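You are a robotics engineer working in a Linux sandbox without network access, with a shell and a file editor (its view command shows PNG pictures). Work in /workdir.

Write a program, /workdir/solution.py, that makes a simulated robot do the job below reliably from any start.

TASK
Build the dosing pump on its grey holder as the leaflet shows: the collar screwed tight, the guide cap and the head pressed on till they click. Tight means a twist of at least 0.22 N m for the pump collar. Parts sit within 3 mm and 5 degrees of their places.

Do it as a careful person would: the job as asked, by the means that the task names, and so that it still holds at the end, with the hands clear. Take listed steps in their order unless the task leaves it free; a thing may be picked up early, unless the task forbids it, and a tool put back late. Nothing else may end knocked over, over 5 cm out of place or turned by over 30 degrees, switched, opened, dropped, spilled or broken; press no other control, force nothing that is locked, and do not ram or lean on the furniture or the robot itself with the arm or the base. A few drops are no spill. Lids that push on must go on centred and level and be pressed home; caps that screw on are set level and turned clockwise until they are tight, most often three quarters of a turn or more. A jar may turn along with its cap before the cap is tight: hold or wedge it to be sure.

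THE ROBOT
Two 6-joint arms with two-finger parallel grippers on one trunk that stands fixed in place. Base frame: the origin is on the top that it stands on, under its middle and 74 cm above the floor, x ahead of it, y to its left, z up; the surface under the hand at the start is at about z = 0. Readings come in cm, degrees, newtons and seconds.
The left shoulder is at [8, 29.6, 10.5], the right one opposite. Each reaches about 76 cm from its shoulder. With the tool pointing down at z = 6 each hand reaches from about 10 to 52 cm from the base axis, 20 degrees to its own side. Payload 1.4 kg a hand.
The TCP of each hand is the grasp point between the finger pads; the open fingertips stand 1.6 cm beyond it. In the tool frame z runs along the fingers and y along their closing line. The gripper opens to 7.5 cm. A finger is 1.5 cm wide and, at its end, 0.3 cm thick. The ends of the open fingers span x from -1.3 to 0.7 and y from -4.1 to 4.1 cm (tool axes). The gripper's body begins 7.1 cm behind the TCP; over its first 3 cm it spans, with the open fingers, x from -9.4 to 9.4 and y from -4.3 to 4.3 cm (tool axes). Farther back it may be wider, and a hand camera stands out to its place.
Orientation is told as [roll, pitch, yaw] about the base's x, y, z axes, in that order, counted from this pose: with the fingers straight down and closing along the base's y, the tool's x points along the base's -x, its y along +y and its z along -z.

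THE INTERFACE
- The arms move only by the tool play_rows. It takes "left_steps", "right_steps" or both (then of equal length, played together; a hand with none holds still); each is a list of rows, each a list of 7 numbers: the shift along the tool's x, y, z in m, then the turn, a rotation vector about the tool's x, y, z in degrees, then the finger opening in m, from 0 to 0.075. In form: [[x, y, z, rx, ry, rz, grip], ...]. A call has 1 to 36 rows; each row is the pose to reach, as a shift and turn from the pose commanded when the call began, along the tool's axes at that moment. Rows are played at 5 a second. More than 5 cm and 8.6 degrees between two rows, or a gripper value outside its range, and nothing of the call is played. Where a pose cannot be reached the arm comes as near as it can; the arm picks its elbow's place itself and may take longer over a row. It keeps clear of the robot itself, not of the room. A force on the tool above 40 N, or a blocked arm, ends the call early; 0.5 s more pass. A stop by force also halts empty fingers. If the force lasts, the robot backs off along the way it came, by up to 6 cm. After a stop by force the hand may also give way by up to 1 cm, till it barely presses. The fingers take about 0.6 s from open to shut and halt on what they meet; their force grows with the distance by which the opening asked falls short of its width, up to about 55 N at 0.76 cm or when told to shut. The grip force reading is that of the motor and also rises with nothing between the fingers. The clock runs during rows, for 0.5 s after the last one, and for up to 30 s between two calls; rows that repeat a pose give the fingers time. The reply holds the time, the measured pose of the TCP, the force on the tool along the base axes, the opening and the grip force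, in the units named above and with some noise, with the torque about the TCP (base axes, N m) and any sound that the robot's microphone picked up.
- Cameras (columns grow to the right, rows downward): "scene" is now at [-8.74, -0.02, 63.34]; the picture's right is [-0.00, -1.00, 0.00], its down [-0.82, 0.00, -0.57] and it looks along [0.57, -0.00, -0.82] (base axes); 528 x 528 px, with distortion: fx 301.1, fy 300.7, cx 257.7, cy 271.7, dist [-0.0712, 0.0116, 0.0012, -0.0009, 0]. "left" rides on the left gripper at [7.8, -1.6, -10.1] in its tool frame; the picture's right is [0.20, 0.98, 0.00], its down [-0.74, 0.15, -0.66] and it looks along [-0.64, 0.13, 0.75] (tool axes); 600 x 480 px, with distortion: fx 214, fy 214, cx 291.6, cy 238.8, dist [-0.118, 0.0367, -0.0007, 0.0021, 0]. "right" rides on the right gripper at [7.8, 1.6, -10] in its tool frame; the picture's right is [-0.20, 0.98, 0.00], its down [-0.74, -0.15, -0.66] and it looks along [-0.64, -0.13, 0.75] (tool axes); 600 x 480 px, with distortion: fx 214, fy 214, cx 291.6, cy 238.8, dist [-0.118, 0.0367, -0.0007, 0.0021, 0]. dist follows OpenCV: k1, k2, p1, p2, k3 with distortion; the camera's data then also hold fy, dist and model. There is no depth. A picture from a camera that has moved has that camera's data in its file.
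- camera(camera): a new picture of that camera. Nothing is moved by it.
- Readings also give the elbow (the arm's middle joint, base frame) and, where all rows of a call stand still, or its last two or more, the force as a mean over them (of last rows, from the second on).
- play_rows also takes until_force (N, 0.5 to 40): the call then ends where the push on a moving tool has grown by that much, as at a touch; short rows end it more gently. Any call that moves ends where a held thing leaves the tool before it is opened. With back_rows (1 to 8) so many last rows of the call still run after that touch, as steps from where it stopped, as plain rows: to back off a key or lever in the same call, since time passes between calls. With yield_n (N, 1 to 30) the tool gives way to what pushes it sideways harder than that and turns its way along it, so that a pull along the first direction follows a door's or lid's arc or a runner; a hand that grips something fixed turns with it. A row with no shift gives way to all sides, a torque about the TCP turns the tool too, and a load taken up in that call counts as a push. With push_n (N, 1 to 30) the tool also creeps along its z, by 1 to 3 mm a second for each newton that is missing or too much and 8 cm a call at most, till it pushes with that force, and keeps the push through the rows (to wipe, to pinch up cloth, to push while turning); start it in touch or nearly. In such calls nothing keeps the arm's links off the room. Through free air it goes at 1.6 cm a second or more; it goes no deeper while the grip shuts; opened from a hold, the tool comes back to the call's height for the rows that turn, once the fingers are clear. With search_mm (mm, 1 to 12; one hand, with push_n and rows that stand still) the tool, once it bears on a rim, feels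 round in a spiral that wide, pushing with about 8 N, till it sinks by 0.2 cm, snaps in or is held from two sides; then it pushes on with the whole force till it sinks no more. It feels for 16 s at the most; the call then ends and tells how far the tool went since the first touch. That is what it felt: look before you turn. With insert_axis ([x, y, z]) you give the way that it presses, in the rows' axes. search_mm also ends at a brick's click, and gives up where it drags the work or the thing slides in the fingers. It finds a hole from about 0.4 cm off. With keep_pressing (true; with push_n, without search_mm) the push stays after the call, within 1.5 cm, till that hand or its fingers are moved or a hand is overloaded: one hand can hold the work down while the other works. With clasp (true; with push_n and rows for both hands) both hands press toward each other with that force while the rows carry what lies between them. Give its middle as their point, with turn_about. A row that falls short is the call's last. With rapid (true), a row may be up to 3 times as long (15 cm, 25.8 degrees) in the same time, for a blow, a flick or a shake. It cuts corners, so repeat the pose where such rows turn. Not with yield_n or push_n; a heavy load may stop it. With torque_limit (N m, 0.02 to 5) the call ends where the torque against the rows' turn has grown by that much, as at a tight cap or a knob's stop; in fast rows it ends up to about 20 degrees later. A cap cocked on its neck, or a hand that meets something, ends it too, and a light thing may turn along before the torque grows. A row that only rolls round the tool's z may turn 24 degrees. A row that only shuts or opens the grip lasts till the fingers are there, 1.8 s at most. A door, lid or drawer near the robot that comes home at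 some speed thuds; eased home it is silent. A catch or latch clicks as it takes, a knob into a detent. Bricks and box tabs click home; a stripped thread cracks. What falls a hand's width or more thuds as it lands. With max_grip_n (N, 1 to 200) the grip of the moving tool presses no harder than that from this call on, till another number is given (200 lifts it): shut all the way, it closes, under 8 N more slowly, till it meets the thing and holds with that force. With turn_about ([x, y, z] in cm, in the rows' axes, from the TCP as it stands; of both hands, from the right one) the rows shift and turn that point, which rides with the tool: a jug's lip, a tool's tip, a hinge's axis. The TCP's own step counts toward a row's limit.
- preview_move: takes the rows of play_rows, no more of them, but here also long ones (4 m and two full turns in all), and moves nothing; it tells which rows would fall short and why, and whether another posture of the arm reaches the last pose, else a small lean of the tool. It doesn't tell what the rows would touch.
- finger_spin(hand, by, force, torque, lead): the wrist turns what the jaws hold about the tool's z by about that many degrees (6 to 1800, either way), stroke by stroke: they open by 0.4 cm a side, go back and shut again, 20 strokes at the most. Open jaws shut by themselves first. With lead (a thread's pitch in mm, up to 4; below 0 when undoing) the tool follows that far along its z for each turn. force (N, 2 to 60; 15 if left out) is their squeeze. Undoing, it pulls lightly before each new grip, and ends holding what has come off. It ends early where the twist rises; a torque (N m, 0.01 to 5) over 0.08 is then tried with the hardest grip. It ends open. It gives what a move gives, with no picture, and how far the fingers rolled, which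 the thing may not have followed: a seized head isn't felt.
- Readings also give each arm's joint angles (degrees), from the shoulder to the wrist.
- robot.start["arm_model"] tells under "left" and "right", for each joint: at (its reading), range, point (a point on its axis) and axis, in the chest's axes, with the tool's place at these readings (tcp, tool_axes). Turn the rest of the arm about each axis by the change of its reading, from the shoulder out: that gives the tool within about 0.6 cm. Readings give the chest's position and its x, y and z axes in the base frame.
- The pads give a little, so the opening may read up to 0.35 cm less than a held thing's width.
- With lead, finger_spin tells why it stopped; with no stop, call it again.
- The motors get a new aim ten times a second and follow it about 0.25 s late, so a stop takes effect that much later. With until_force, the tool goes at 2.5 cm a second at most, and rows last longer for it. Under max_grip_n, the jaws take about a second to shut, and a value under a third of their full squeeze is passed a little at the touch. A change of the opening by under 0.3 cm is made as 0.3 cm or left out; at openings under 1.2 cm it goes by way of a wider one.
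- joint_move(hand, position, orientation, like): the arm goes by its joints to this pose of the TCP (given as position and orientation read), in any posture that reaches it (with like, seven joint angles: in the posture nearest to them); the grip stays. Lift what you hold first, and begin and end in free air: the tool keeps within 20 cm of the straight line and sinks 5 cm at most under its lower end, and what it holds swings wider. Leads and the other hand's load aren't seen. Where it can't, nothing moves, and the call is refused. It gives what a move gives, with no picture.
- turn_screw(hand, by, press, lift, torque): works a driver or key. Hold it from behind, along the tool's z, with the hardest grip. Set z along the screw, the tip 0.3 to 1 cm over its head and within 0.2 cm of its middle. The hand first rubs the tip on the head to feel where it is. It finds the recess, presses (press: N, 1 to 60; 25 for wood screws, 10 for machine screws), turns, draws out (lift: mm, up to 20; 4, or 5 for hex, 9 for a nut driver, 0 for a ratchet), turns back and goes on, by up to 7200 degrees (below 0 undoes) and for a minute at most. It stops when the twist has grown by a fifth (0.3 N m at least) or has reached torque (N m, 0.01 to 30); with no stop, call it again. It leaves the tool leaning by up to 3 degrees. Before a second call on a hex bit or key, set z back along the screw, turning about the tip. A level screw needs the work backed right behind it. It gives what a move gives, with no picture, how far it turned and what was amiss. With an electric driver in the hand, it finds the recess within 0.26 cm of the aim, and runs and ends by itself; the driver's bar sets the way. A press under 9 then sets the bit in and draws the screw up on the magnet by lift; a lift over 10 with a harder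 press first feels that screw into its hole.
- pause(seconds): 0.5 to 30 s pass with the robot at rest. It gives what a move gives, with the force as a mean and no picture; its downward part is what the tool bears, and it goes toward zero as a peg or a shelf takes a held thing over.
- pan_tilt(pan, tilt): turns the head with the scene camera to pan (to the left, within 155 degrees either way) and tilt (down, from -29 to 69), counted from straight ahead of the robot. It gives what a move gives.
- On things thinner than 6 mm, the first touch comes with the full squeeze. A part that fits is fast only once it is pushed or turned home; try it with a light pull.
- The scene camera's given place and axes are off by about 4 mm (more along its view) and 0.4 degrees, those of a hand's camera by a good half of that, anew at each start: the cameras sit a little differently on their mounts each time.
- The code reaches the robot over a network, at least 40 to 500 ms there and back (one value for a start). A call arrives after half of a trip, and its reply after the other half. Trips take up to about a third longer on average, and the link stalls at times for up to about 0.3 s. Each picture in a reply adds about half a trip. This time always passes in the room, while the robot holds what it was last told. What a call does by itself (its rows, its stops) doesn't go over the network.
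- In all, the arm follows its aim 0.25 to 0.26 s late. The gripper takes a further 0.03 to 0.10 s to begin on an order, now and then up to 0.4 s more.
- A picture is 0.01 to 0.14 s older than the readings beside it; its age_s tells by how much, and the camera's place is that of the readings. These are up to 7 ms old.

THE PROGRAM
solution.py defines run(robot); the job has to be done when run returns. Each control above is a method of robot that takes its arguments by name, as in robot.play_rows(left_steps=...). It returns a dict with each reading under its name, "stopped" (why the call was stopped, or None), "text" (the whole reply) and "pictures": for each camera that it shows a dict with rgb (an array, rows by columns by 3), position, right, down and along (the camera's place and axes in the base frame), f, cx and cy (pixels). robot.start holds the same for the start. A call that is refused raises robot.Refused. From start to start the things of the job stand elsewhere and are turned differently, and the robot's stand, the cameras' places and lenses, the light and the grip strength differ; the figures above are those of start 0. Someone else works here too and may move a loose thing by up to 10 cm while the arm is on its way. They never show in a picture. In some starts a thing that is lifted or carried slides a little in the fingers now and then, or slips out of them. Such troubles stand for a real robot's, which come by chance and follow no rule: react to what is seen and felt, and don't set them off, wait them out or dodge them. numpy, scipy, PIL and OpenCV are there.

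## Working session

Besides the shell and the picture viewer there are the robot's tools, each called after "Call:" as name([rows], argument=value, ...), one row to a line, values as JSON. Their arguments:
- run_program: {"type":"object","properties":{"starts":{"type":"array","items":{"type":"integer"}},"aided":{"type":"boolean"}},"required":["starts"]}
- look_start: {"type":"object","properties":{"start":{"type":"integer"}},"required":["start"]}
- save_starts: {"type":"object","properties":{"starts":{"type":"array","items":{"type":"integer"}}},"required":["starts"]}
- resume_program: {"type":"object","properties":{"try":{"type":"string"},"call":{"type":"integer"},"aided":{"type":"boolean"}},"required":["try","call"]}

Start 0 reads:
time_s: 0.0
left_position: [38.79, 22.03, 13.91]
left_orientation: [-0.7, 0.4, -0.4]
left_force: [0.5, -0.4, -0.7]
left_ft_torque: [-0.01, -0.03, -0.02]
left_opening: 7.5
left_finger_force: 0.0
left_joint angles: [11.8, 25.0, 0.0, 70.8, 84.5, 89.2, 11.4]
left_elbow: [18.9, 27.3, 34.38]
right_position: [39.82, -29.45, 12.49]
right_orientation: [0.8, 0.5, 0.5]
right_force: [-0.7, -0.6, 0.7]
right_ft_torque: [0.01, -0.03, 0.03]
right_opening: 7.5
right_finger_force: 0.1
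right_joint angles: [0.6, 25.3, 0.0, 73.6, 81.5, 89.2, 0.1]
right_elbow: [19.3, -29.89, 34.41]
chest position: [0.01, 0.02, 10.48]
chest axes: [[1.0, 0.0, 0.0], [0.0, 1.0, 0.0], [0.0, 0.0, 1.0]]
head pan, tilt: [-0.1, 55.2]
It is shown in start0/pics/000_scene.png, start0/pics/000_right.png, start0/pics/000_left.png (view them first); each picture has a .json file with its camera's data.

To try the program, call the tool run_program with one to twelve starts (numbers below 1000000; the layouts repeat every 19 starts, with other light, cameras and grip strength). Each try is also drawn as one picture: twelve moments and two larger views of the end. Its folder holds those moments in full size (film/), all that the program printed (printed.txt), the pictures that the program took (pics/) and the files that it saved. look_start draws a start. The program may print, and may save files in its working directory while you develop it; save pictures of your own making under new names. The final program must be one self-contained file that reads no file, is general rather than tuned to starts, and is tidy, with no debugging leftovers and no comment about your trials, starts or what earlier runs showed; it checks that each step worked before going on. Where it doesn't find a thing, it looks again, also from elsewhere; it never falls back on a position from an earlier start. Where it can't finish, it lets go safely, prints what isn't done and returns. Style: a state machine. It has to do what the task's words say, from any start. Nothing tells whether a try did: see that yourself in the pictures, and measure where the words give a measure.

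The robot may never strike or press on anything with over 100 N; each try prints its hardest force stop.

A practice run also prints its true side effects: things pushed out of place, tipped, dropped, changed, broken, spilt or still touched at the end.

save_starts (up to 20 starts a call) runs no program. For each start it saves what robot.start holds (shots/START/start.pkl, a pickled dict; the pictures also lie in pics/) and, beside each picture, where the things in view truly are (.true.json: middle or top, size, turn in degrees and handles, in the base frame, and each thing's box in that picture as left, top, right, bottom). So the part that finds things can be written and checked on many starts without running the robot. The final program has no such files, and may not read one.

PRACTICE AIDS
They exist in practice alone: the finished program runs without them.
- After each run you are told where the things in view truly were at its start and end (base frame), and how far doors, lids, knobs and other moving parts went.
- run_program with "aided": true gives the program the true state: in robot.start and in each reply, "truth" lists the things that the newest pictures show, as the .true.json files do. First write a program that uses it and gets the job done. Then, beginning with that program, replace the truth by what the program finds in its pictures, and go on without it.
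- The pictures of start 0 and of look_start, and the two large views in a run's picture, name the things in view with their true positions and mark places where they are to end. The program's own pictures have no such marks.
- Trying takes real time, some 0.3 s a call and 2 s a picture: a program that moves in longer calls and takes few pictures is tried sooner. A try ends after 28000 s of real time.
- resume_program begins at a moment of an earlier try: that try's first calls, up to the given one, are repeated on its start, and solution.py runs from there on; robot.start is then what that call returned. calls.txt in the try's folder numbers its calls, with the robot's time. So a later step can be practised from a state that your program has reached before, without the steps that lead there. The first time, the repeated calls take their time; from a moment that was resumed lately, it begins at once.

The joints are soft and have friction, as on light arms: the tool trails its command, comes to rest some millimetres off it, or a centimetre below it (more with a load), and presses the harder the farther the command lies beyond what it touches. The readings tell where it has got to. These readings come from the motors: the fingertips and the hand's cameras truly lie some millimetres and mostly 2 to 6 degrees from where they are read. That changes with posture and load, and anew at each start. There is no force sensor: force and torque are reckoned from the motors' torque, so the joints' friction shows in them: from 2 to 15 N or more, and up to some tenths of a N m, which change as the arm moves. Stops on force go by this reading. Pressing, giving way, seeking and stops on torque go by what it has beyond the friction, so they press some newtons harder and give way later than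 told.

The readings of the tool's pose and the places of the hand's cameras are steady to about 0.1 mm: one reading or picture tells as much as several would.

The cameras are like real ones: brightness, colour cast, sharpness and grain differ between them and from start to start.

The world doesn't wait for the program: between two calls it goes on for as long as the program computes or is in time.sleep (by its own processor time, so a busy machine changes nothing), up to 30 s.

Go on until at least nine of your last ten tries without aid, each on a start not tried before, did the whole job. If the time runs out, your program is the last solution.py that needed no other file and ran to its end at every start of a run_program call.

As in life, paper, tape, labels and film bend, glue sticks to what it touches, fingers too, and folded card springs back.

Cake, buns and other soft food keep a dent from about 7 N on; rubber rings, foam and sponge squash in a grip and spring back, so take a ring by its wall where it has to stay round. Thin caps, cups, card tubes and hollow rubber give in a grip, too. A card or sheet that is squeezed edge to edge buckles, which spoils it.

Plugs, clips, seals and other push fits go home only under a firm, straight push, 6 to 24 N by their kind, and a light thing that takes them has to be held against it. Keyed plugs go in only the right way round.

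```bash
cd /workdir; ls -laR . | head -50; cat start0/pics/*.json; nproc; free -g; python3 -V
```

```text
.:
total 16
drwxr-xr-x  4 agent agent 4096 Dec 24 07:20 .
drwxr-xr-x 22 root  root  4096 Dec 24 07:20 ..
drwxr-xr-x  2 agent agent 4096 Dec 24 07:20 pics
drwxr-xr-x  3 agent agent 4096 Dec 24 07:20 start0

./pics:
total 8
drwxr-xr-x 2 agent agent 4096 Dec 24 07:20 .
drwxr-xr-x 4 agent agent 4096 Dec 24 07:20 ..

./start0:
total 12
drwxr-xr-x 3 agent agent 4096 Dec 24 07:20 .
drwxr-xr-x 4 agent agent 4096 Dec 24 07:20 ..
drwxr-xr-x 2 agent agent 4096 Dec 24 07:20 pics

./start0/pics:
total 1224
drwxr-xr-x 2 agent agent   4096 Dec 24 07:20 .
drwxr-xr-x 3 agent agent   4096 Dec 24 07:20 ..
-rw-r--r-- 1 agent agent    274 Jan  1  1970 000_left.json
-rw-r--r-- 1 agent agent 406400 Jan  1  1970 000_left.png
-rw-r--r-- 1 agent agent    273 Jan  1  1970 000_right.json
-rw-r--r-- 1 agent agent 402577 Jan  1  1970 000_right.png
-rw-r--r-- 1 agent agent    271 Jan  1  1970 000_scene.json
-rw-r--r-- 1 agent agent 414683 Jan  1  1970 000_scene.png
{"position": [31.07, 20.66, 24.03], "right": [-0.1966, 0.9805, -0.0112], "down": [0.7443, 0.1566, 0.6492], "along": [0.6383, 0.1193, -0.7605], "f": 214.0, "cx": 291.6, "cy": 238.8, "fy": 214.0, "dist": [-0.118, 0.0367, -0.0007, 0.0021, 0], "model": "radial", "age_s": 0.036}{"position": [32.12, -28.02, 22.69], "right": [0.194, 0.981, 0.0109], "down": [0.7451, -0.1545, 0.6489], "along": [0.6382, -0.1177, -0.7608], "f": 214.0, "cx": 291.6, "cy": 238.8, "fy": 214.0, "dist": [-0.118, 0.0367, -0.0007, 0.0021, 0], "model": "radial", "age_s": 0.027}{"position": [-8.74, -0.02, 63.34], "right": [-0.002, -1.0, 0.0], "down": [-0.8208, 0.0016, -0.5713], "along": [0.5713, -0.0011, -0.8208], "f": 301.1, "cx": 257.7, "cy": 271.7, "fy": 300.7, "dist":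 [-0.0712, 0.0116, 0.0012, -0.0009, 0], "model": "radial", "age_s": 0.032}2
               total        used        free      shared  buff/cache   available
Mem:               3           0           3           0           0           3
Swap:              0           0           0
Python 3.13.15
```

View /workdir/start0/pics/000_scene.png

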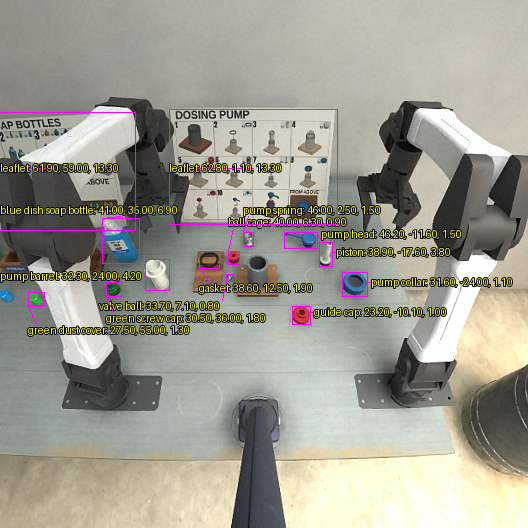

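View /workdir/start0/pics/000_right.png

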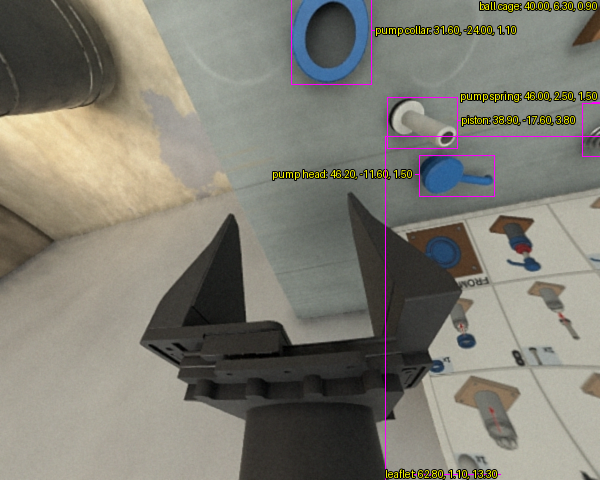

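View /workdir/start0/pics/000_left.png

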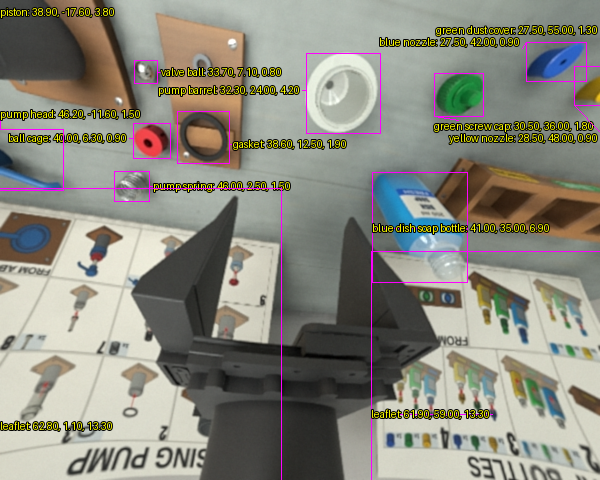

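Call:
save_starts(starts=[0,1,2,3,4,5,6,7,8,9,10,11,12,13,14,15,16,17,18])

```text
shots/0: start.pkl, pics/000_scene.true.json, pics/000_right.true.json, pics/000_left.true.json
shots/1: start.pkl, pics/000_scene.true.json, pics/000_right.true.json, pics/000_left.true.json
shots/2: start.pkl, pics/000_scene.true.json, pics/000_right.true.json, pics/000_left.true.json
shots/3: start.pkl, pics/000_scene.true.json, pics/000_right.true.json, pics/000_left.true.json
shots/4: start.pkl, pics/000_scene.true.json, pics/000_right.true.json, pics/000_left.true.json
shots/5: start.pkl, pics/000_scene.true.json, pics/000_right.true.json, pics/000_left.true.json
shots/6: start.pkl, pics/000_scene.true.json, pics/000_right.true.json, pics/000_left.true.json
shots/7: start.pkl, pics/000_scene.true.json, pics/000_right.true.json, pics/000_left.true.json
shots/8: start.pkl, pics/000_scene.true.json, pics/000_right.true.json, pics/000_left.true.json
shots/9: start.pkl, pics/000_scene.true.json, pics/000_right.true.json, pics/000_left.true.json
shots/10: start.pkl, pics/000_scene.true.json, pics/000_right.true.json, pics/000_left.true.json
shots/11: start.pkl, pics/000_scene.true.json, pics/000_right.true.json, pics/000_left.true.json
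shots/12: start.pkl, pics/000_scene.true.json, pics/000_right.true.json, pics/000_left.true.json
shots/13: start.pkl, pics/000_scene.true.json, pics/000_right.true.json, pics/000_left.true.json
shots/14: start.pkl, pics/000_scene.true.json, pics/000_right.true.json, pics/000_left.true.json
shots/15: start.pkl, pics/000_scene.true.json, pics/000_right.true.json, pics/000_left.true.json
shots/16: start.pkl, pics/000_scene.true.json, pics/000_right.true.json, pics/000_left.true.json
shots/17: start.pkl, pics/000_scene.true.json, pics/000_right.true.json, pics/000_left.true.json
shots/18: start.pkl, pics/000_scene.true.json, pics/000_right.true.json, pics/000_left.true.json
```

Call:
look_start(start=1)

```text
time_s: 0.0
left_position: [38.83, 21.97, 13.25]
left_orientation: [-0.7, 0.3, -0.4]
left_force: [-0.9, -0.2, 0.0]
left_ft_torque: [-0.07, -0.03, 0.0]
left_opening: 7.5
left_finger_force: 0.0
left_joint angles: [11.9, 24.8, 0.0, 72.7, 82.7, 89.2, 11.5]
left_elbow: [18.81, 27.28, 34.48]
right_position: [39.6, -29.44, 12.79]
right_orientation: [0.7, 0.9, -0.3]
right_force: [-0.5, -0.1, 0.0]
right_ft_torque: [0.06, -0.03, 0.01]
right_opening: 7.5
right_finger_force: 0.1
right_joint angles: [0.5, 25.2, 0.0, 73.2, 82.5, 89.3, 0.8]
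right_elbow: [19.32, -29.88, 34.4]
chest position: [0.01, 0.0, 10.5]
chest axes: [[1.0, 0.0, 0.0], [0.0, 1.0, 0.0], [0.0, 0.0, 1.0]]
head pan, tilt: [-3.4, 59.1]
pictures: runs/002_start1/pics/000_scene.png, runs/002_start1/pics/000_right.png, runs/002_start1/pics/000_left.png
```

```bash
cd /workdir; cat shots/0/pics/000_scene.true.json; echo; ls shots/0/pics; python3 -c "
import pickle
d=pickle.load(open('shots/0/start.pkl','rb'))
for k,v in d.items():
    if k=='pictures':
        for c,p in v.items(): print(c,{a:(b if a!='rgb' else b.shape) for a,b in p.items()})
    else: print(k,repr(v))
"; pip list 2>/dev/null
```

```text
{"time_s": 0.0, "things": [{"name": "gasket", "centre": [38.6, 12.5, 1.9], "size": [4.9, 4.9, 0.4], "yaw": -97.0, "tilt": 0, "foot_top_z": [1.7, 2.1], "box": [199, 251, 219, 268]}, {"name": "pump barrel", "centre": [32.3, 24.0, 4.2], "size": [4.9, 4.9, 8.4], "yaw": 87.0, "tilt": 0, "foot_top_z": [0.0, 8.4], "box": [145, 259, 169, 290]}, {"name": "valve ball", "centre": [33.7, 7.1, 0.8], "size": [1.6, 1.6, 1.6], "yaw": 131.0, "tilt": 114, "foot_top_z": [-0.5, 2.1], "box": [226, 274, 233, 281]}, {"name": "ball cage", "centre": [40.0, 6.3, 0.9], "size": [3.0, 3.0, 1.8], "yaw": 180.0, "tilt": 0, "foot_top_z": [0.0, 1.8], "box": [228, 251, 239, 264]}, {"name": "pump spring", "centre": [46.0, 2.5, 1.5], "size": [2.6, 2.6, 3.0], "yaw": 0.0, "tilt": 0, "foot_top_z": [0.0, 3.0], "box": [243, 232, 253, 246]}, {"name": "piston", "centre": [38.9, -17.6, 3.8], "size": [3.0, 3.0, 7.6], "yaw": -49.0, "tilt": 0, "foot_top_z": [0.0, 7.6], "box": [319, 242, 332, 266]}, {"name": "pump collar", "centre": [31.6, -24.0, 1.1], "size": [5.7, 5.7, 2.1], "yaw": 85.0, "tilt": 0, "foot_top_z": [0.0, 2.1], "box": [342, 272, 367, 296]}, {"name": "guide cap", "centre": [23.2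, -10.1, 1.0], "size": [4.2, 4.2, 2.0], "yaw": -100.0, "tilt": 0, "foot_top_z": [0.0, 2.0], "box": [292, 306, 310, 324]}, {"name": "pump head", "centre": [46.2, -11.6, 1.5], "size": [9.0, 4.0, 2.9], "yaw": 69.0, "tilt": 0, "foot_top_z": [0.0, 2.9], "box": [284, 232, 317, 248]}, {"name": "blue dish soap bottle", "centre": [41.0, 35.0, 6.9], "size": [5.6, 3.6, 13.8], "yaw": -83.0, "tilt": 0, "foot_top_z": [0.0, 13.8], "box": [102, 218, 139, 263]}, {"name": "green screw cap", "centre": [30.5, 36.0, 1.8], "size": [3.1, 3.1, 3.6], "yaw": -90.0, "tilt": 0, "foot_top_z": [0.0, 3.6], "box": [106, 282, 121, 296]}, {"name": "blue nozzle", "centre": [27.5, 42.0, 0.9], "size": [1.7, 1.7, 1.7], "yaw": -90.0, "tilt": 0, "foot_top_z": [0.0, 1.7]}, {"name": "yellow nozzle", "centre": [28.5, 48.0, 0.9], "size": [1.7, 1.7, 1.7], "yaw": -90.0, "tilt": 0, "foot_top_z": [0.0, 1.7]}, {"name": "leaflet", "centre": [62.8, 1.1, 13.3], "size": [42.0, 19.3, 26.5], "yaw": -91.0, "tilt": 0, "foot_top_z": [0.0, 26.5], "box": [169, 109, 337, 224]}, {"name": "green dust cover", "centre": [27.5, 55.0, 1.3], "size": [2.6, 2.6, 2.5], "yaw": -90.0, "tilt": 0, "foot_top_z": [0.0, 2.5], "box": [28, 292, 44, 306]}, {"name": "leaflet", "centre": [61.9, 59.0, 13.3], "size": [42.0, 19.3, 26.5], "yaw": -90.0, "tilt": 0, "foot_top_z": [0.0, 26.5], "box": [-28, 112, 135, 230]}]}
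000_left.json
000_left.png
000_left.true.json
000_right.json
000_right.png
000_right.true.json
000_scene.json
000_scene.png
000_scene.true.json
stopped None
text 'time_s: 0.0\nleft_position: [38.79, 22.03, 13.91]\nleft_orientation: [-0.7, 0.4, -0.4]\nleft_force: [0.5, -0.4, -0.7]\nleft_ft_torque: [-0.01, -0.03, -0.02]\nleft_opening: 7.5\nleft_finger_force: 0.0\nleft_joint angles: [11.8, 25.0, 0.0, 70.8, 84.5, 89.2, 11.4]\nleft_elbow: [18.9, 27.3, 34.38]\nright_position: [39.82, -29.45, 12.49]\nright_orientation: [0.8, 0.5, 0.5]\nright_force: [-0.7, -0.6, 0.7]\nright_ft_torque: [0.01, -0.03, 0.03]\nright_opening: 7.5\nright_finger_force: 0.1\nright_joint angles: [0.6, 25.3, 0.0, 73.6, 81.5, 89.2, 0.1]\nright_elbow: [19.3, -29.89, 34.41]\nchest position: [0.01, 0.02, 10.48]\nchest axes: [[1.0, 0.0, 0.0], [0.0, 1.0, 0.0], [0.0, 0.0, 1.0]]\nhead pan, tilt: [-0.1, 55.2]'
time_s 0.0
left_position [38.79, 22.03, 13.91]
left_orientation [-0.7, 0.4, -0.4]
left_force [0.5, -0.4, -0.7]
left_ft_torque [-0.01, -0.03, -0.02]
left_opening 7.5
left_finger_force 0.0
left_joint angles [11.8, 25.0, 0.0, 70.8, 84.5, 89.2, 11.4]
left_elbow [18.9, 27.3, 34.38]
right_position [39.82, -29.45, 12.49]
right_orientation [0.8, 0.5, 0.5]
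right_force [-0.7, -0.6, 0.7]
right_ft_torque [0.01, -0.03, 0.03]
right_opening 7.5
right_finger_force 0.1
right_joint angles [0.6, 25.3, 0.0, 73.6, 81.5, 89.2, 0.1]
right_elbow [19.3, -29.89, 34.41]
chest position [0.01, 0.02, 10.48]
chest axes [[1.0, 0.0, 0.0], [0.0, 1.0, 0.0], [0.0, 0.0, 1.0]]
head pan, tilt [-0.1, 55.2]
scene {'position': array([-8.740e+00, -2.000e-02,  6.334e+01]), 'right': array([-0.002, -1.   ,  0.   ]), 'down': array([-0.8208,  0.0016, -0.5713]), 'along': array([ 0.5713, -0.0011, -0.8208]), 'f': 301.1, 'cx': 257.7, 'cy': 271.7, 'fy': 300.7, 'dist': array([-0.0712,  0.0116,  0.0012, -0.0009,  0.    ]), 'model': 'radial', 'age_s': 0.032, 'rgb': (528, 528, 3)}
right {'position': array([ 32.12, -28.02,  22.69]), 'right': array([0.194 , 0.981 , 0.0109]), 'down': array([ 0.7451, -0.1545,  0.6489]), 'along': array([ 0.6382, -0.1177, -0.7608]), 'f': 214.0, 'cx': 291.6, 'cy': 238.8, 'fy': 214.0, 'dist': array([-0.118 ,  0.0367, -0.0007,  0.0021,  0.    ]), 'model': 'radial', 'age_s': 0.027, 'rgb': (480, 600, 3)}
left {'position': array([31.07, 20.66, 24.03]), 'right': array([-0.1966,  0.9805, -0.0112]), 'down': array([0.7443, 0.1566, 0.6492]), 'along': array([ 0.6383,  0.1193, -0.7605]), 'f': 214.0, 'cx': 291.6, 'cy': 238.8, 'fy': 214.0, 'dist': array([-0.118 ,  0.0367, -0.0007,  0.0021,  0.    ]), 'model': 'radial', 'age_s': 0.036, 'rgb': (480, 600, 3)}
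arm_model {'left': {'at': [11.81, 25.04, 0.0, 70.77, 84.46, 89.22, 11.43], 'range': [[-148.0, 173.0], [-88.0, 118.0], [0.0, 0.0], [2.0, 175.0], [-88.0, 88.0], [2.0, 178.0], [-118.0, 118.0]], 'point': [[6.0, 30.0, -4.09], [7.96, 29.59, 0.0], [7.96, 29.59, 0.0], [18.9, 27.3, 23.92], [43.35, 22.19, 27.41], [47.18, 21.39, 19.99], [43.29, 22.15, 16.48]], 'axis': [[0.0, 0.0, -1.0], [0.2047, 0.9788, 0.0], [0.0, 0.0, 0.0], [0.2047, 0.9788, 0.0], [0.2047, 0.9788, 0.0], [0.9788, -0.2047, -0.0048], [0.0075, 0.0123, 0.9999]], 'slides': [False, False, False, False, False, False, False], 'tcp': [38.79, 22.02, 3.41], 'tool_axes': [[-1.0, 0.0066, 0.0074], [0.0065, 0.9999, -0.0123], [-0.0075, -0.0123, -0.9999]]}, 'right': {'at': [0.57, 25.32, 0.0, 73.62, 81.52, 89.24, 0.07], 'range': [[-148.0, 173.0], [-88.0, 118.0], [0.0, 0.0], [2.0, 175.0], [-88.0, 88.0], [2.0, 178.0], [-118.0, 118.0]], 'point': [[6.0, -30.0, -4.09], [8.0, -29.98, 0.0], [8.0, -29.98, 0.0], [19.29, -29.86, 23.87], [44.42, -29.61, 25.99], [48.31, -29.58, 18.56], [44.34, -29.57, 15.06]], 'axis': [[0.0, 0.0, 1.0], [-0.01, 1.0, 0.0], [0.0, 0.0, 0.0], [-0.01, 1.0, 0.0], [-0.01, 1.0, 0.0], [-0.9999, -0.01, 0.0079], [-0.008, 0.0131, -0.9999]], 'slides': [False, False, False, False, False, False, False], 'tcp': [39.83, -29.44, 2.0], 'tool_axes': [[-0.9999, -0.0088, 0.0079], [-0.0087, 0.9999, 0.0132], [-0.008, 0.0131, -0.9999]]}}
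```

View /workdir/runs/002_start1/pics/000_scene.png

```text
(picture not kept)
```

```bash
cd /workdir; mkdir -p dev view; cat > dev/lay.py <<'E'
import json,pickle,numpy as np,cv2
names=['gasket','pump barrel','valve ball','ball cage','pump spring','piston','pump collar','guide cap','pump head','leaflet']
allnames=set()
for s in range(19):
    th={}
    for c in ['scene','left','right']:
        for t in json.load(open(f'shots/{s}/pics/000_{c}.true.json'))['things']:
            allnames.add(t['name'])
            if t['name']=='leaflet' and t['centre'][1]>40: continue
            th[t['name']]=t
    print(s,' | '.join(f"{n.split()[-1]} {th[n]['centre'][0]:.0f},{th[n]['centre'][1]:.0f}"+(f" y{th[n]['yaw']:.0f}" if n in('pump head','leaflet') else '') if n in th else n+' -' for n in names))
    print('    others',[(n,t['centre']) for n,t in th.items() if n not in names][:3], {n:(th[n]['size'],th[n]['tilt']) for n in names if n in th and s<2})
print(allnames)
ims=[]
for s in range(19):
    d=pickle.load(open(f'shots/{s}/start.pkl','rb'))
    ims.append(d['pictures']['scene']['rgb'][80:380,60:460])
ims.append(ims[0]*0)
for k in range(2):
    g=np.vstack([np.hstack(ims[k*10+r*4:k*10+r*4+4]) if len(ims[k*10+r*4:k*10+r*4+4])==4 else np.hstack(ims[-4:]) for r in range(3)])
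    cv2.imwrite(f'view/lay{k}.png',g[...,::-1])
E
python3 dev/lay.py
```

```text
0 gasket 39,12 | barrel 32,24 | ball 34,7 | cage 40,6 | spring 46,2 | piston 39,-18 | collar 32,-24 | cap 23,-10 | head 46,-12 y69 | leaflet 63,1 y-91
    others [('blue dish soap bottle', [41.0, 35.0, 6.9]), ('green screw cap', [30.5, 36.0, 1.8]), ('blue nozzle', [27.5, 42.0, 0.9])] {'gasket': ([4.9, 4.9, 0.4], 0), 'pump barrel': ([4.9, 4.9, 8.4], 0), 'valve ball': ([1.6, 1.6, 1.6], 114), 'ball cage': ([3.0, 3.0, 1.8], 0), 'pump spring': ([2.6, 2.6, 3.0], 0), 'piston': ([3.0, 3.0, 7.6], 0), 'pump collar': ([5.7, 5.7, 2.1], 0), 'guide cap': ([4.2, 4.2, 2.0], 0), 'pump head': ([9.0, 4.0, 2.9], 0), 'leaflet': ([42.0, 19.3, 26.5], 0)}
1 gasket 40,12 | barrel 18,1 | ball 42,0 | cage 28,19 | spring 40,-27 | piston 35,21 | collar 18,-8 | cap 17,-16 | head 35,-14 y70 | leaflet 61,-12 y-91
    others [('blue dish soap bottle', [41.0, 35.0, 6.9]), ('green screw cap', [30.5, 36.0, 1.8]), ('blue nozzle', [27.5, 42.0, 0.9])] {'gasket': ([4.9, 4.9, 0.4], 0), 'pump barrel': ([4.9, 4.9, 8.4], 0), 'valve ball': ([1.6, 1.6, 1.6], 0), 'ball cage': ([3.0, 3.0, 1.8], 0), 'pump spring': ([2.6, 2.6, 3.0], 0), 'piston': ([3.0, 3.0, 7.6], 0), 'pump collar': ([5.7, 5.7, 2.1], 0), 'guide cap': ([4.2, 4.2, 2.0], 0), 'pump head': ([9.0, 4.0, 2.9], 0), 'leaflet': ([42.0, 19.3, 26.5], 0)}
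2 gasket 40,13 | barrel 44,5 | ball 24,23 | cage 32,-10 | spring 39,21 | piston 32,-27 | collar 40,-11 | cap 41,-30 | head 24,-19 y135 | leaflet 61,-2 y-96
    others [('green screw cap', [30.5, 36.0, 1.8]), ('blue dish soap bottle', [41.0, 35.0, 6.9]), ('blue nozzle', [27.5, 42.0, 0.9])] {}
3 gasket 34,7 | barrel 19,28 | ball 34,24 | cage 42,-4 | spring 44,-11 | piston 13,-7 | collar 42,7 | cap 26,-16 | head 38,-23 y173 | leaflet 57,-9 y-90
    others [('blue dish soap bottle', [36.0, 30.0, 6.9]), ('green screw cap', [25.5, 31.0, 1.8]), ('blue nozzle', [22.5, 37.0, 0.9])] {}
4 gasket 39,12 | barrel 22,6 | ball 43,18 | cage 50,21 | spring 23,-1 | piston 47,4 | collar 37,-26 | cap 47,-26 | head 38,-14 y24 | leaflet 62,-5 y-91
    others [('blue dish soap bottle', [41.0, 35.0, 6.9]), ('green screw cap', [30.5, 36.0, 1.8]), ('blue nozzle', [27.5, 42.0, 0.9])] {}
5 gasket 39,12 | barrel 27,22 | ball 45,1 | cage 19,10 | spring 32,-12 | piston 23,-27 | collar 22,-10 | cap 42,-11 | head 44,-30 y120 | leaflet 61,-1 y-92
    others [('blue dish soap bottle', [41.0, 35.0, 6.9]), ('green screw cap', [30.5, 36.0, 1.8]), ('blue nozzle', [27.5, 42.0, 0.9])] {}
6 gasket 39,8 | barrel 36,14 | ball 28,20 | cage 21,4 | spring 34,-27 | piston 32,-34 | collar 24,-20 | cap 43,-19 | head 16,-16 y-84 | leaflet 62,-7 y-88
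    others [('blue dish soap bottle', [40.9, 29.9, 6.9]), ('green screw cap', [30.5, 31.0, 1.8]), ('blue nozzle', [27.5, 37.0, 0.9])] {}
7 gasket 34,8 | barrel 11,-1 | ball 28,24 | cage 32,17 | spring 35,-27 | piston 42,13 | collar 15,-11 | cap 23,-18 | head 39,-11 y170 | leaflet 57,-9 y-90
    others [('blue dish soap bottle', [36.0, 30.0, 6.9]), ('green screw cap', [25.5, 31.0, 1.8]), ('blue nozzle', [22.5, 37.0, 0.9])] {}
8 gasket 39,12 | barrel 17,15 | ball 46,5 | cage 48,22 | spring 30,-20 | piston 24,2 | collar 24,-12 | cap 41,-10 | head 39,-33 y-6 | leaflet 61,-9 y-92
    others [('green screw cap', [30.5, 36.0, 1.8]), ('blue dish soap bottle', [41.0, 35.0, 6.9]), ('blue nozzle', [27.5, 42.0, 0.9])] {}
9 gasket 39,12 | barrel 22,13 | ball 44,-5 | cage 43,4 | spring 40,-30 | piston 40,-22 | collar 24,-17 | cap 21,-2 | head 38,-7 y66 | leaflet 63,6 y-89
    others [('green screw cap', [30.5, 36.0, 1.8]), ('blue dish soap bottle', [41.0, 35.0, 6.9]), ('blue nozzle', [27.5, 42.0, 0.9])] {}
10 gasket 38,13 | barrel 47,8 | ball 47,28 | cage 35,24 | spring 18,-19 | piston 44,-4 | collar 33,-13 | cap 24,5 | head 44,-22 y162 | leaflet 62,-6 y-89
    others [('blue dish soap bottle', [41.0, 35.0, 6.9]), ('green screw cap', [30.5, 36.0, 1.8]), ('blue nozzle', [27.5, 42.0, 0.9])] {}
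11 gasket 39,8 | barrel 24,7 | ball 45,-9 | cage 34,20 | spring 48,12 | piston 27,18 | collar 31,-18 | cap 22,-26 | head 46,-26 y82 | leaflet 63,-10 y-90
    others [('blue dish soap bottle', [40.9, 30.0, 6.9]), ('green screw cap', [30.5, 31.0, 1.8]), ('blue nozzle', [27.5, 37.0, 0.9])] {}
12 gasket 39,12 | barrel 46,5 | ball 35,19 | cage 24,17 | spring 38,-28 | piston 44,-1 | collar 21,2 | cap 43,-9 | head 31,-19 y-90 | leaflet 62,-4 y-89
    others [('blue dish soap bottle', [41.0, 35.0, 6.9]), ('green screw cap', [30.5, 36.0, 1.8]), ('blue nozzle', [27.5, 42.0, 0.9])] {}
13 gasket 38,12 | barrel 46,2 | ball 32,20 | cage 32,22 | spring 23,-4 | piston 40,-26 | collar 44,-11 | cap 32,-28 | head 27,-17 y-35 | leaflet 62,-4 y-90
    others [('blue dish soap bottle', [41.0, 35.0, 6.9]), ('green screw cap', [30.5, 36.0, 1.8]), ('blue nozzle', [27.5, 42.0, 0.9])] {}
14 gasket 38,12 | barrel 27,6 | ball 23,18 | cage 35,30 | spring 47,4 | piston 41,-12 | collar 36,-21 | cap 30,-28 | head 19,3 y90 | leaflet 62,-5 y-90
    others [('green screw cap', [30.5, 36.0, 1.8]), ('blue dish soap bottle', [41.0, 35.0, 6.9]), ('blue nozzle', [27.5, 42.0, 0.9])] {}
15 gasket 39,12 | barrel 53,23 | ball 44,8 | cage 48,16 | spring 43,-3 | piston 40,-21 | collar 22,10 | cap 17,-16 | head 34,-10 y82 | leaflet 60,-8 y-92
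    others [('blue dish soap bottle', [41.0, 35.0, 6.9]), ('green screw cap', [30.5, 36.0, 1.8]), ('blue nozzle', [27.5, 42.0, 0.9])] {}
16 gasket 38,8 | barrel 36,17 | ball 48,10 | cage 47,6 | spring 43,-14 | piston 24,-13 | collar 28,-30 | cap 18,-2 | head 9,-9 y148 | leaflet 63,-9 y-91
    others [('blue dish soap bottle', [41.0, 30.0, 6.9]), ('green screw cap', [30.5, 31.0, 1.8]), ('blue nozzle', [27.5, 37.0, 0.9])] {}
17 gasket 39,12 | barrel 14,3 | ball 49,-15 | cage 44,-8 | spring 22,-1 | piston 50,8 | collar 42,-16 | cap 43,3 | head 27,-15 y112 | leaflet 63,-6 y-90
    others [('blue dish soap bottle', [41.0, 35.0, 6.9]), ('green screw cap', [30.5, 36.0, 1.8]), ('blue nozzle', [27.5, 42.0, 0.9])] {}
18 gasket 38,12 | barrel 30,25 | ball 49,21 | cage 14,12 | spring 28,-9 | piston 42,-9 | collar 28,-18 | cap 43,-2 | head 42,-21 y126 | leaflet 62,-8 y-90
    others [('blue dish soap bottle', [41.0, 35.0, 6.9]), ('green screw cap', [30.5, 36.0, 1.8]), ('blue nozzle', [27.5, 42.0, 0.9])] {}
{'piston', 'blue nozzle', 'leaflet', 'pump spring', 'green screw cap', 'ball cage', 'blue dish soap bottle', 'guide cap', 'gasket', 'green dust cover', 'valve ball', 'pump barrel', 'yellow nozzle', 'pump collar', 'pump head'}
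```

View /workdir/view/lay0.png

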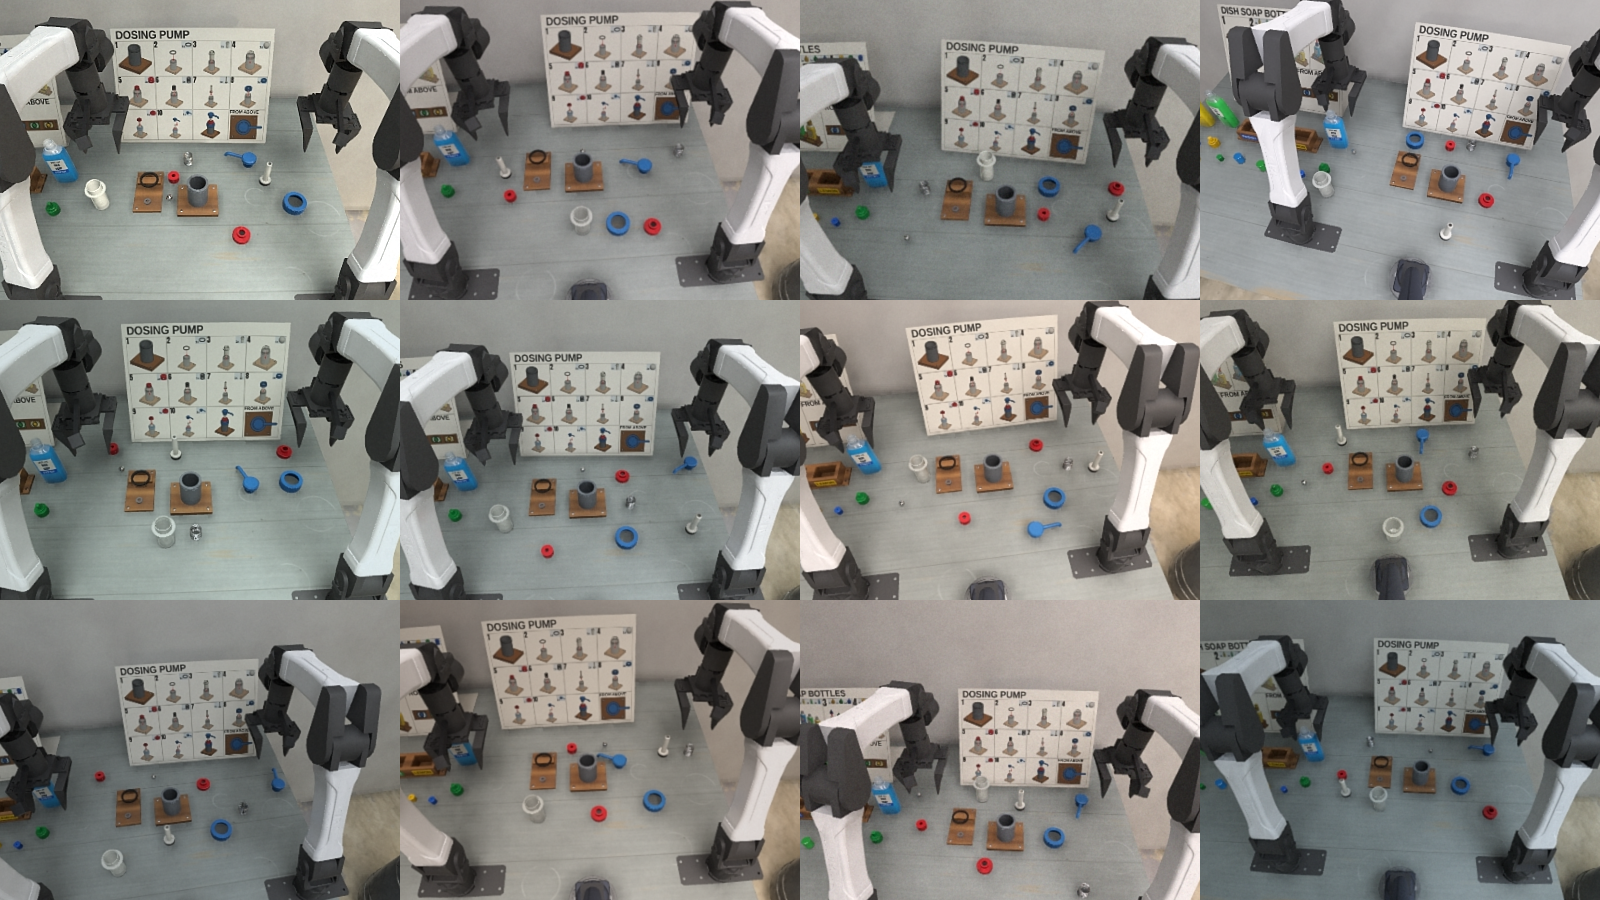

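```bash
cd /workdir; python3 -c "
import pickle,cv2
d=pickle.load(open('shots/0/start.pkl','rb'))
im=d['pictures']['scene']['rgb'][100:340,130:390]
cv2.imwrite('view/a.png',cv2.resize(im,None,fx=5,fy=5,interpolation=cv2.INTER_CUBIC)[...,::-1])
"; python3 -m pip list 2>/dev/null; python3 -c "import cv2,scipy,numpy;print(cv2.__version__,scipy.__version__,numpy.__version__)"; which gcc g++ cc
```

```text
4.12.0 1.16.1 2.3.5which: no gcc in (/usr/local/sbin:/usr/local/bin:/usr/sbin:/usr/bin:/sbin:/bin)
which: no g++ in (/usr/local/sbin:/usr/local/bin:/usr/sbin:/usr/bin:/sbin:/bin)
which: no cc in (/usr/local/sbin:/usr/local/bin:/usr/sbin:/usr/bin:/sbin:/bin)
```

View /workdir/view/a.png

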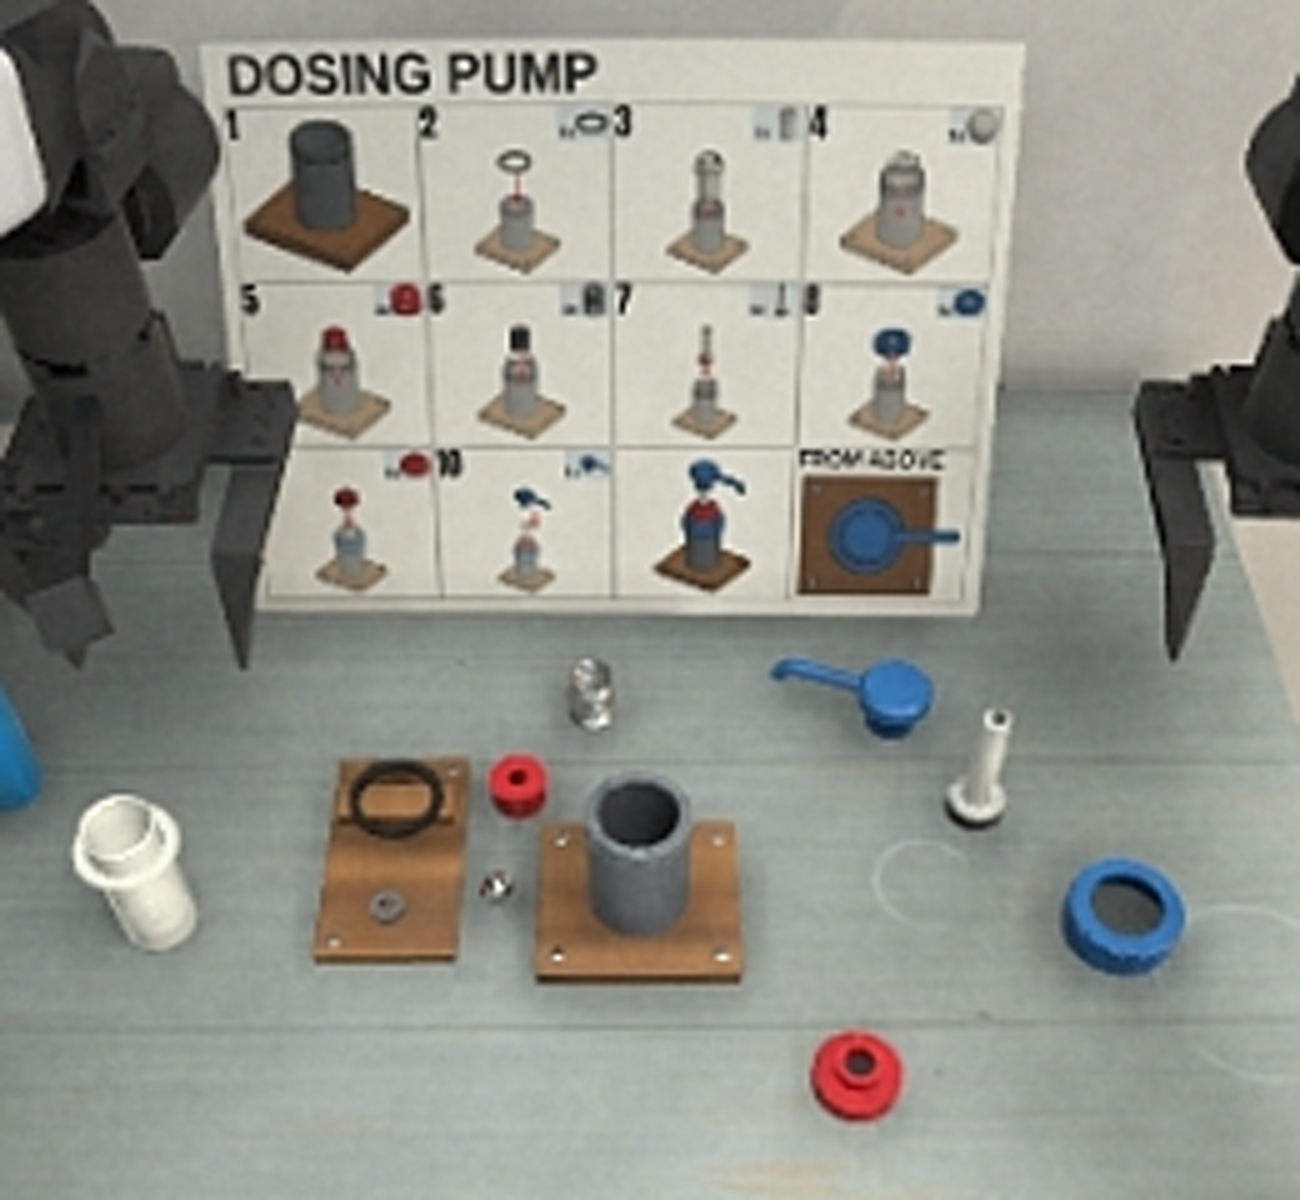

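```bash
cd /workdir; cat > solution.py <<'E'
import numpy as np, pickle, os, sys, time
from scipy.spatial.transform import Rotation as Rot
R0=np.diag([-1.,1,-1])
def rpy(o): return Rot.from_euler('xyz',o,degrees=True).as_matrix()@R0
def run(robot):
    print(os.getcwd(), os.path.exists('/workdir/dev'), [a for a in dir(robot) if not a.startswith('_')])
    log=[robot.start]
    print(robot.start.get('truth'))
    cmd={h:[np.array(robot.start[h+'_position']),rpy(robot.start[h+'_orientation'])] for h in('left','right')}
    def go(h,p,o,grip=0.075):
        p=np.array(p,float);R=rpy(o)
        p0,Ra=cmd[h]
        d=Ra.T@(p-p0)/100; rv=Rot.from_matrix(Ra.T@R).as_rotvec(degrees=True)
        n=int(max(np.linalg.norm(d)/0.025,np.linalg.norm(rv)/7,1))+1
        rows=[list(d*k/n)+list(rv*k/n)+[grip] for k in range(1,n+1)]
        t=time.time()
        r=robot.play_rows(**{h+'_steps':[[float(x) for x in w] for w in rows]})
        print(p,o,'->',r[h+'_position'],r[h+'_orientation'],r['stopped'],list(r['pictures']),r['time_s'],time.time()-t)
        cmd[h]=[p,R]; log.append(r)
        return r
    def cam(c):
        r=robot.camera(camera=c); log.append(r); return r
    r=go('right',[39,-29,24],[0,0,0]); print(r['text']); print(r.keys())
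    r=go('right',[46,-9,22],[0,-35,0]); r=cam('right'); print(r['text'])
    go('right',[46,8,22],[0,-35,0]); cam('right')
    go('right',[48,-9,12],[0,-45,0]); cam('right')
    go('right',[46,-2,22],[0,-35,0])
    go('right',[33,-1,16],[0,0,0]); cam('right')
    go('right',[33,-1,12],[0,0,0]); cam('right')
    pickle.dump(log,open('log.pkl','wb'))
E
```

```text
(no output)
```

Call:
run_program(starts=[0], aided=true)

```text
start 0: the program ran to its end; ended at 17 s after 12 calls; force stops 1, the hardest at 40 N; side effects: none; picture: runs/003_start0/film.png
truly, at the start (base frame, cm): gasket middle [38.6, 12.5, 1.9], turned -97.0 degrees; pump barrel middle [32.3, 24.0, 4.2], turned 87.0 degrees; valve ball middle [33.7, 7.1, 0.8], turned 131.0 degrees; ball cage middle [40.0, 6.3, 0.9], turned 180.0 degrees; pump spring middle [46.0, 2.5, 1.5], turned 0.0 degrees; piston middle [38.9, -17.6, 3.8], turned -49.0 degrees; pump collar middle [31.6, -24.0, 1.1], turned 85.0 degrees; guide cap middle [23.2, -10.1, 1.0], turned -100.0 degrees; pump head middle [46.2, -11.6, 1.5], turned 69.0 degrees; blue dish soap bottle middle [41.0, 35.0, 6.9], turned -83.0 degrees; green screw cap middle [30.5, 36.0, 1.8], turned -90.0 degrees; blue nozzle middle [27.5, 42.0, 0.9], turned -90.0 degrees; yellow nozzle middle [28.5, 48.0, 0.9], turned -90.0 degrees; leaflet middle [62.8, 1.1, 13.3], turned -91.0 degrees; green dust cover middle [27.5, 55.0, 1.3], turned -90.0 degrees; leaflet middle [61.9, 59.0, 13.3], turned -90.0 degrees
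truly, at the end (base frame, cm): gasket middle [38.6, 12.5, 1.9], turned -97.0 degrees; pump barrel middle [32.3, 24.0, 4.2], turned 87.0 degrees; valve ball middle [33.7, 7.1, 0.8], turned 131.0 degrees; ball cage middle [40.0, 6.3, 0.9], turned 180.0 degrees; pump spring middle [46.0, 2.5, 1.5], turned 0.0 degrees; piston middle [38.9, -17.6, 3.8], turned -49.0 degrees; pump collar middle [31.6, -24.0, 1.1], turned 85.0 degrees; guide cap middle [23.2, -10.1, 1.0], turned -100.0 degrees; pump head middle [45.9, -13.1, 1.3], turned 64.0 degrees; blue dish soap bottle middle [41.0, 35.0, 6.9], turned -83.0 degrees; green screw cap middle [30.5, 36.0, 1.8], turned -90.0 degrees; blue nozzle middle [27.5, 42.0, 0.9], turned -90.0 degrees; leaflet middle [62.8, 1.1, 13.3], turned -91.0 degrees; yellow nozzle middle [28.5, 48.0, 0.9], turned -90.0 degrees; green dust cover middle [27.5, 55.0, 1.3], turned -90.0 degrees; leaflet middle [61.9, 59.0, 13.3], turned -90.0 degrees
 55.0, 1.3], 'size': [2.6, 2.6, 2.5], 'yaw': -90.0, 'tilt': 0, 'foot_top_z': [0.0, 2.5]}, {'name': 'leaflet', 'centre': [61.9, 59.0, 13.3], 'size': [42.0, 19.3, 26.5], 'yaw': -90.0, 'tilt': 0, 'foot_top_z': [0.0, 26.5]}]
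[ 39. -29.  24.] [0, 0, 0] -> [39.84, -29.38, 15.2] [0.8, -0.5, 0.6] None [] 1.1 0.8843574523925781
time_s: 1.1
left_position: [38.8, 22.05, 13.91]
left_orientation: [-0.7, 0.4, -0.3]
left_force: [0.5, -0.9, 0.2]
left_ft_torque: [-0.03, 0.01, 0.0]
left_opening: 7.5
left_finger_force: 0.0
left_joint angles: [11.8, 25.0, 0.0, 70.8, 84.5, 89.2, 11.4]
left_elbow: [18.9, 27.3, 34.38]
right_position: [39.84, -29.38, 15.2]
right_orientation: [0.8, -0.5, 0.6]
right_force: [-2.8, 0.6, -3.0]
right_ft_torque: [-0.01, -0.06, 0.02]
right_opening: 7.5
right_finger_force: 0.1
right_joint angles: [0.7, 25.4, 0.0, 67.2, 87.0, 89.2, 0.1]
right_elbow: [19.28, -29.8, 34.41]
right hand out of reach, approached as far as the arm can: row 2 (row 2: joint 4 at its end (1 is at the shoulder); short by 1.7 cm and 0.0 degrees)
right joints allow a turn about the tool's z of: [120.0, -120.0]
chest position: [0.01, 0.02, 10.48]
chest axes: [[1.0, 0.0, 0.0], [0.0, 1.0, 0.0], [0.0, 0.0, 1.0]]
head pan, tilt: [-0.1, 55.2]
dict_keys(['stopped', 'text', 'time_s', 'left_position', 'left_orientation', 'left_force', 'left_ft_torque', 'left_opening', 'left_finger_force', 'left_joint angles', 'left_elbow', 'right_position', 'right_orientation', 'right_force', 'right_ft_torque', 'right_opening', 'right_finger_force', 'right_joint angles', 'right_elbow', 'right hand out of reach, approached as far as the arm can', "right joints allow a turn about the tool's z of", 'chest position', 'chest axes', 'head pan, tilt', 'truth', 'pictures'])
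[46. -9. 22.] [0, -35, 0] -> [46.17, -9.27, 13.74] [1.2, -33.6, 0.7] None [] 3.9 1.991837739944458
taken
[46.  8. 22.] [0, -35, 0] -> [46.47, 6.48, 14.58] [2.7, -35.7, -0.4] None [] 6.8 1.5172159671783447
[48. -9. 12.] [0, -45, 0] -> [47.76, -10.92, 2.31] [-0.8, -42.5, -0.2] None [] 9.8 1.6761741638183594
[46. -2. 22.] [0, -35, 0] -> [47.22, -3.52, 14.32] [2.6, -38.4, -0.6] None [] 12.2 1.255371332168579
[33. -1. 16.] [0, 0, 0] -> [35.28, -2.65, 8.72] [1.6, -5.4, 0.3] None [] 14.3 1.6517128944396973
[33. -1. 12.] [0, 0, 0] -> [35.14, -2.21, 7.22] [2.9, -4.7, -1.3] stopped in row 2 (right hand): the force on the tool passed its limit at 40 N (the readings are from after the stop); the commanded pose is now the measured one [] 16.2 0.9322919845581055
```

```bash
cd /workdir; ls -R runs/003_start0 | head -60; head -c 700 runs/003_start0/printed.txt; echo; cat runs/003_start0/calls.txt
```

```text
runs/003_start0:
calls.txt
film
film.png
log.pkl
pics
printed.txt
solution.py

runs/003_start0/film:
00_0s.png
01_0s.png
02_7s.png
03_7s.png
04_7s.png
05_7s.png
06_12s.png
07_12s.png
08_12s.png
09_12s.png
10_17s.png
11_17s.png

runs/003_start0/pics:
000_left.json
000_left.png
000_right.json
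000_right.png
000_scene.json
000_scene.png
003_right.json
003_right.png
006_right.json
006_right.png
008_right.json
008_right.png
012_right.json
012_right.png
014_right.json
014_right.png
/workdir/runs/003_start0 True ['Refused', 'start']
[{'name': 'gasket', 'centre': [38.6, 12.5, 1.9], 'size': [4.9, 4.9, 0.4], 'yaw': -97.0, 'tilt': 0, 'foot_top_z': [1.7, 2.1]}, {'name': 'pump barrel', 'centre': [32.3, 24.0, 4.2], 'size': [4.9, 4.9, 8.4], 'yaw': 87.0, 'tilt': 0, 'foot_top_z': [0.0, 8.4]}, {'name': 'valve ball', 'centre': [33.7, 7.1, 0.8], 'size': [1.6, 1.6, 1.6], 'yaw': 131.0, 'tilt': 114, 'foot_top_z': [-0.5, 2.1]}, {'name': 'ball cage', 'centre': [40.0, 6.3, 0.9], 'size': [3.0, 3.0, 1.8], 'yaw': 180.0, 'tilt': 0, 'foot_top_z': [0.0, 1.8]}, {'name': 'pump spring', 'centre': [46.0, 2.5, 1.5], 'size': [2.6, 2.6, 3.0], 'yaw': 0.0, 'tilt': 0, 'foot_top_z': [0.0, 3.0]}, {'name': 
1 1.1 s play_rows
2 3.9 s play_rows
3 4.2 s camera
4 6.8 s play_rows
5 7.2 s camera
6 9.8 s play_rows
7 10.2 s camera
8 12.2 s play_rows
9 14.3 s play_rows
10 14.6 s camera
11 16.2 s play_rows
12 16.5 s camera
```

View /workdir/runs/003_start0/film.png

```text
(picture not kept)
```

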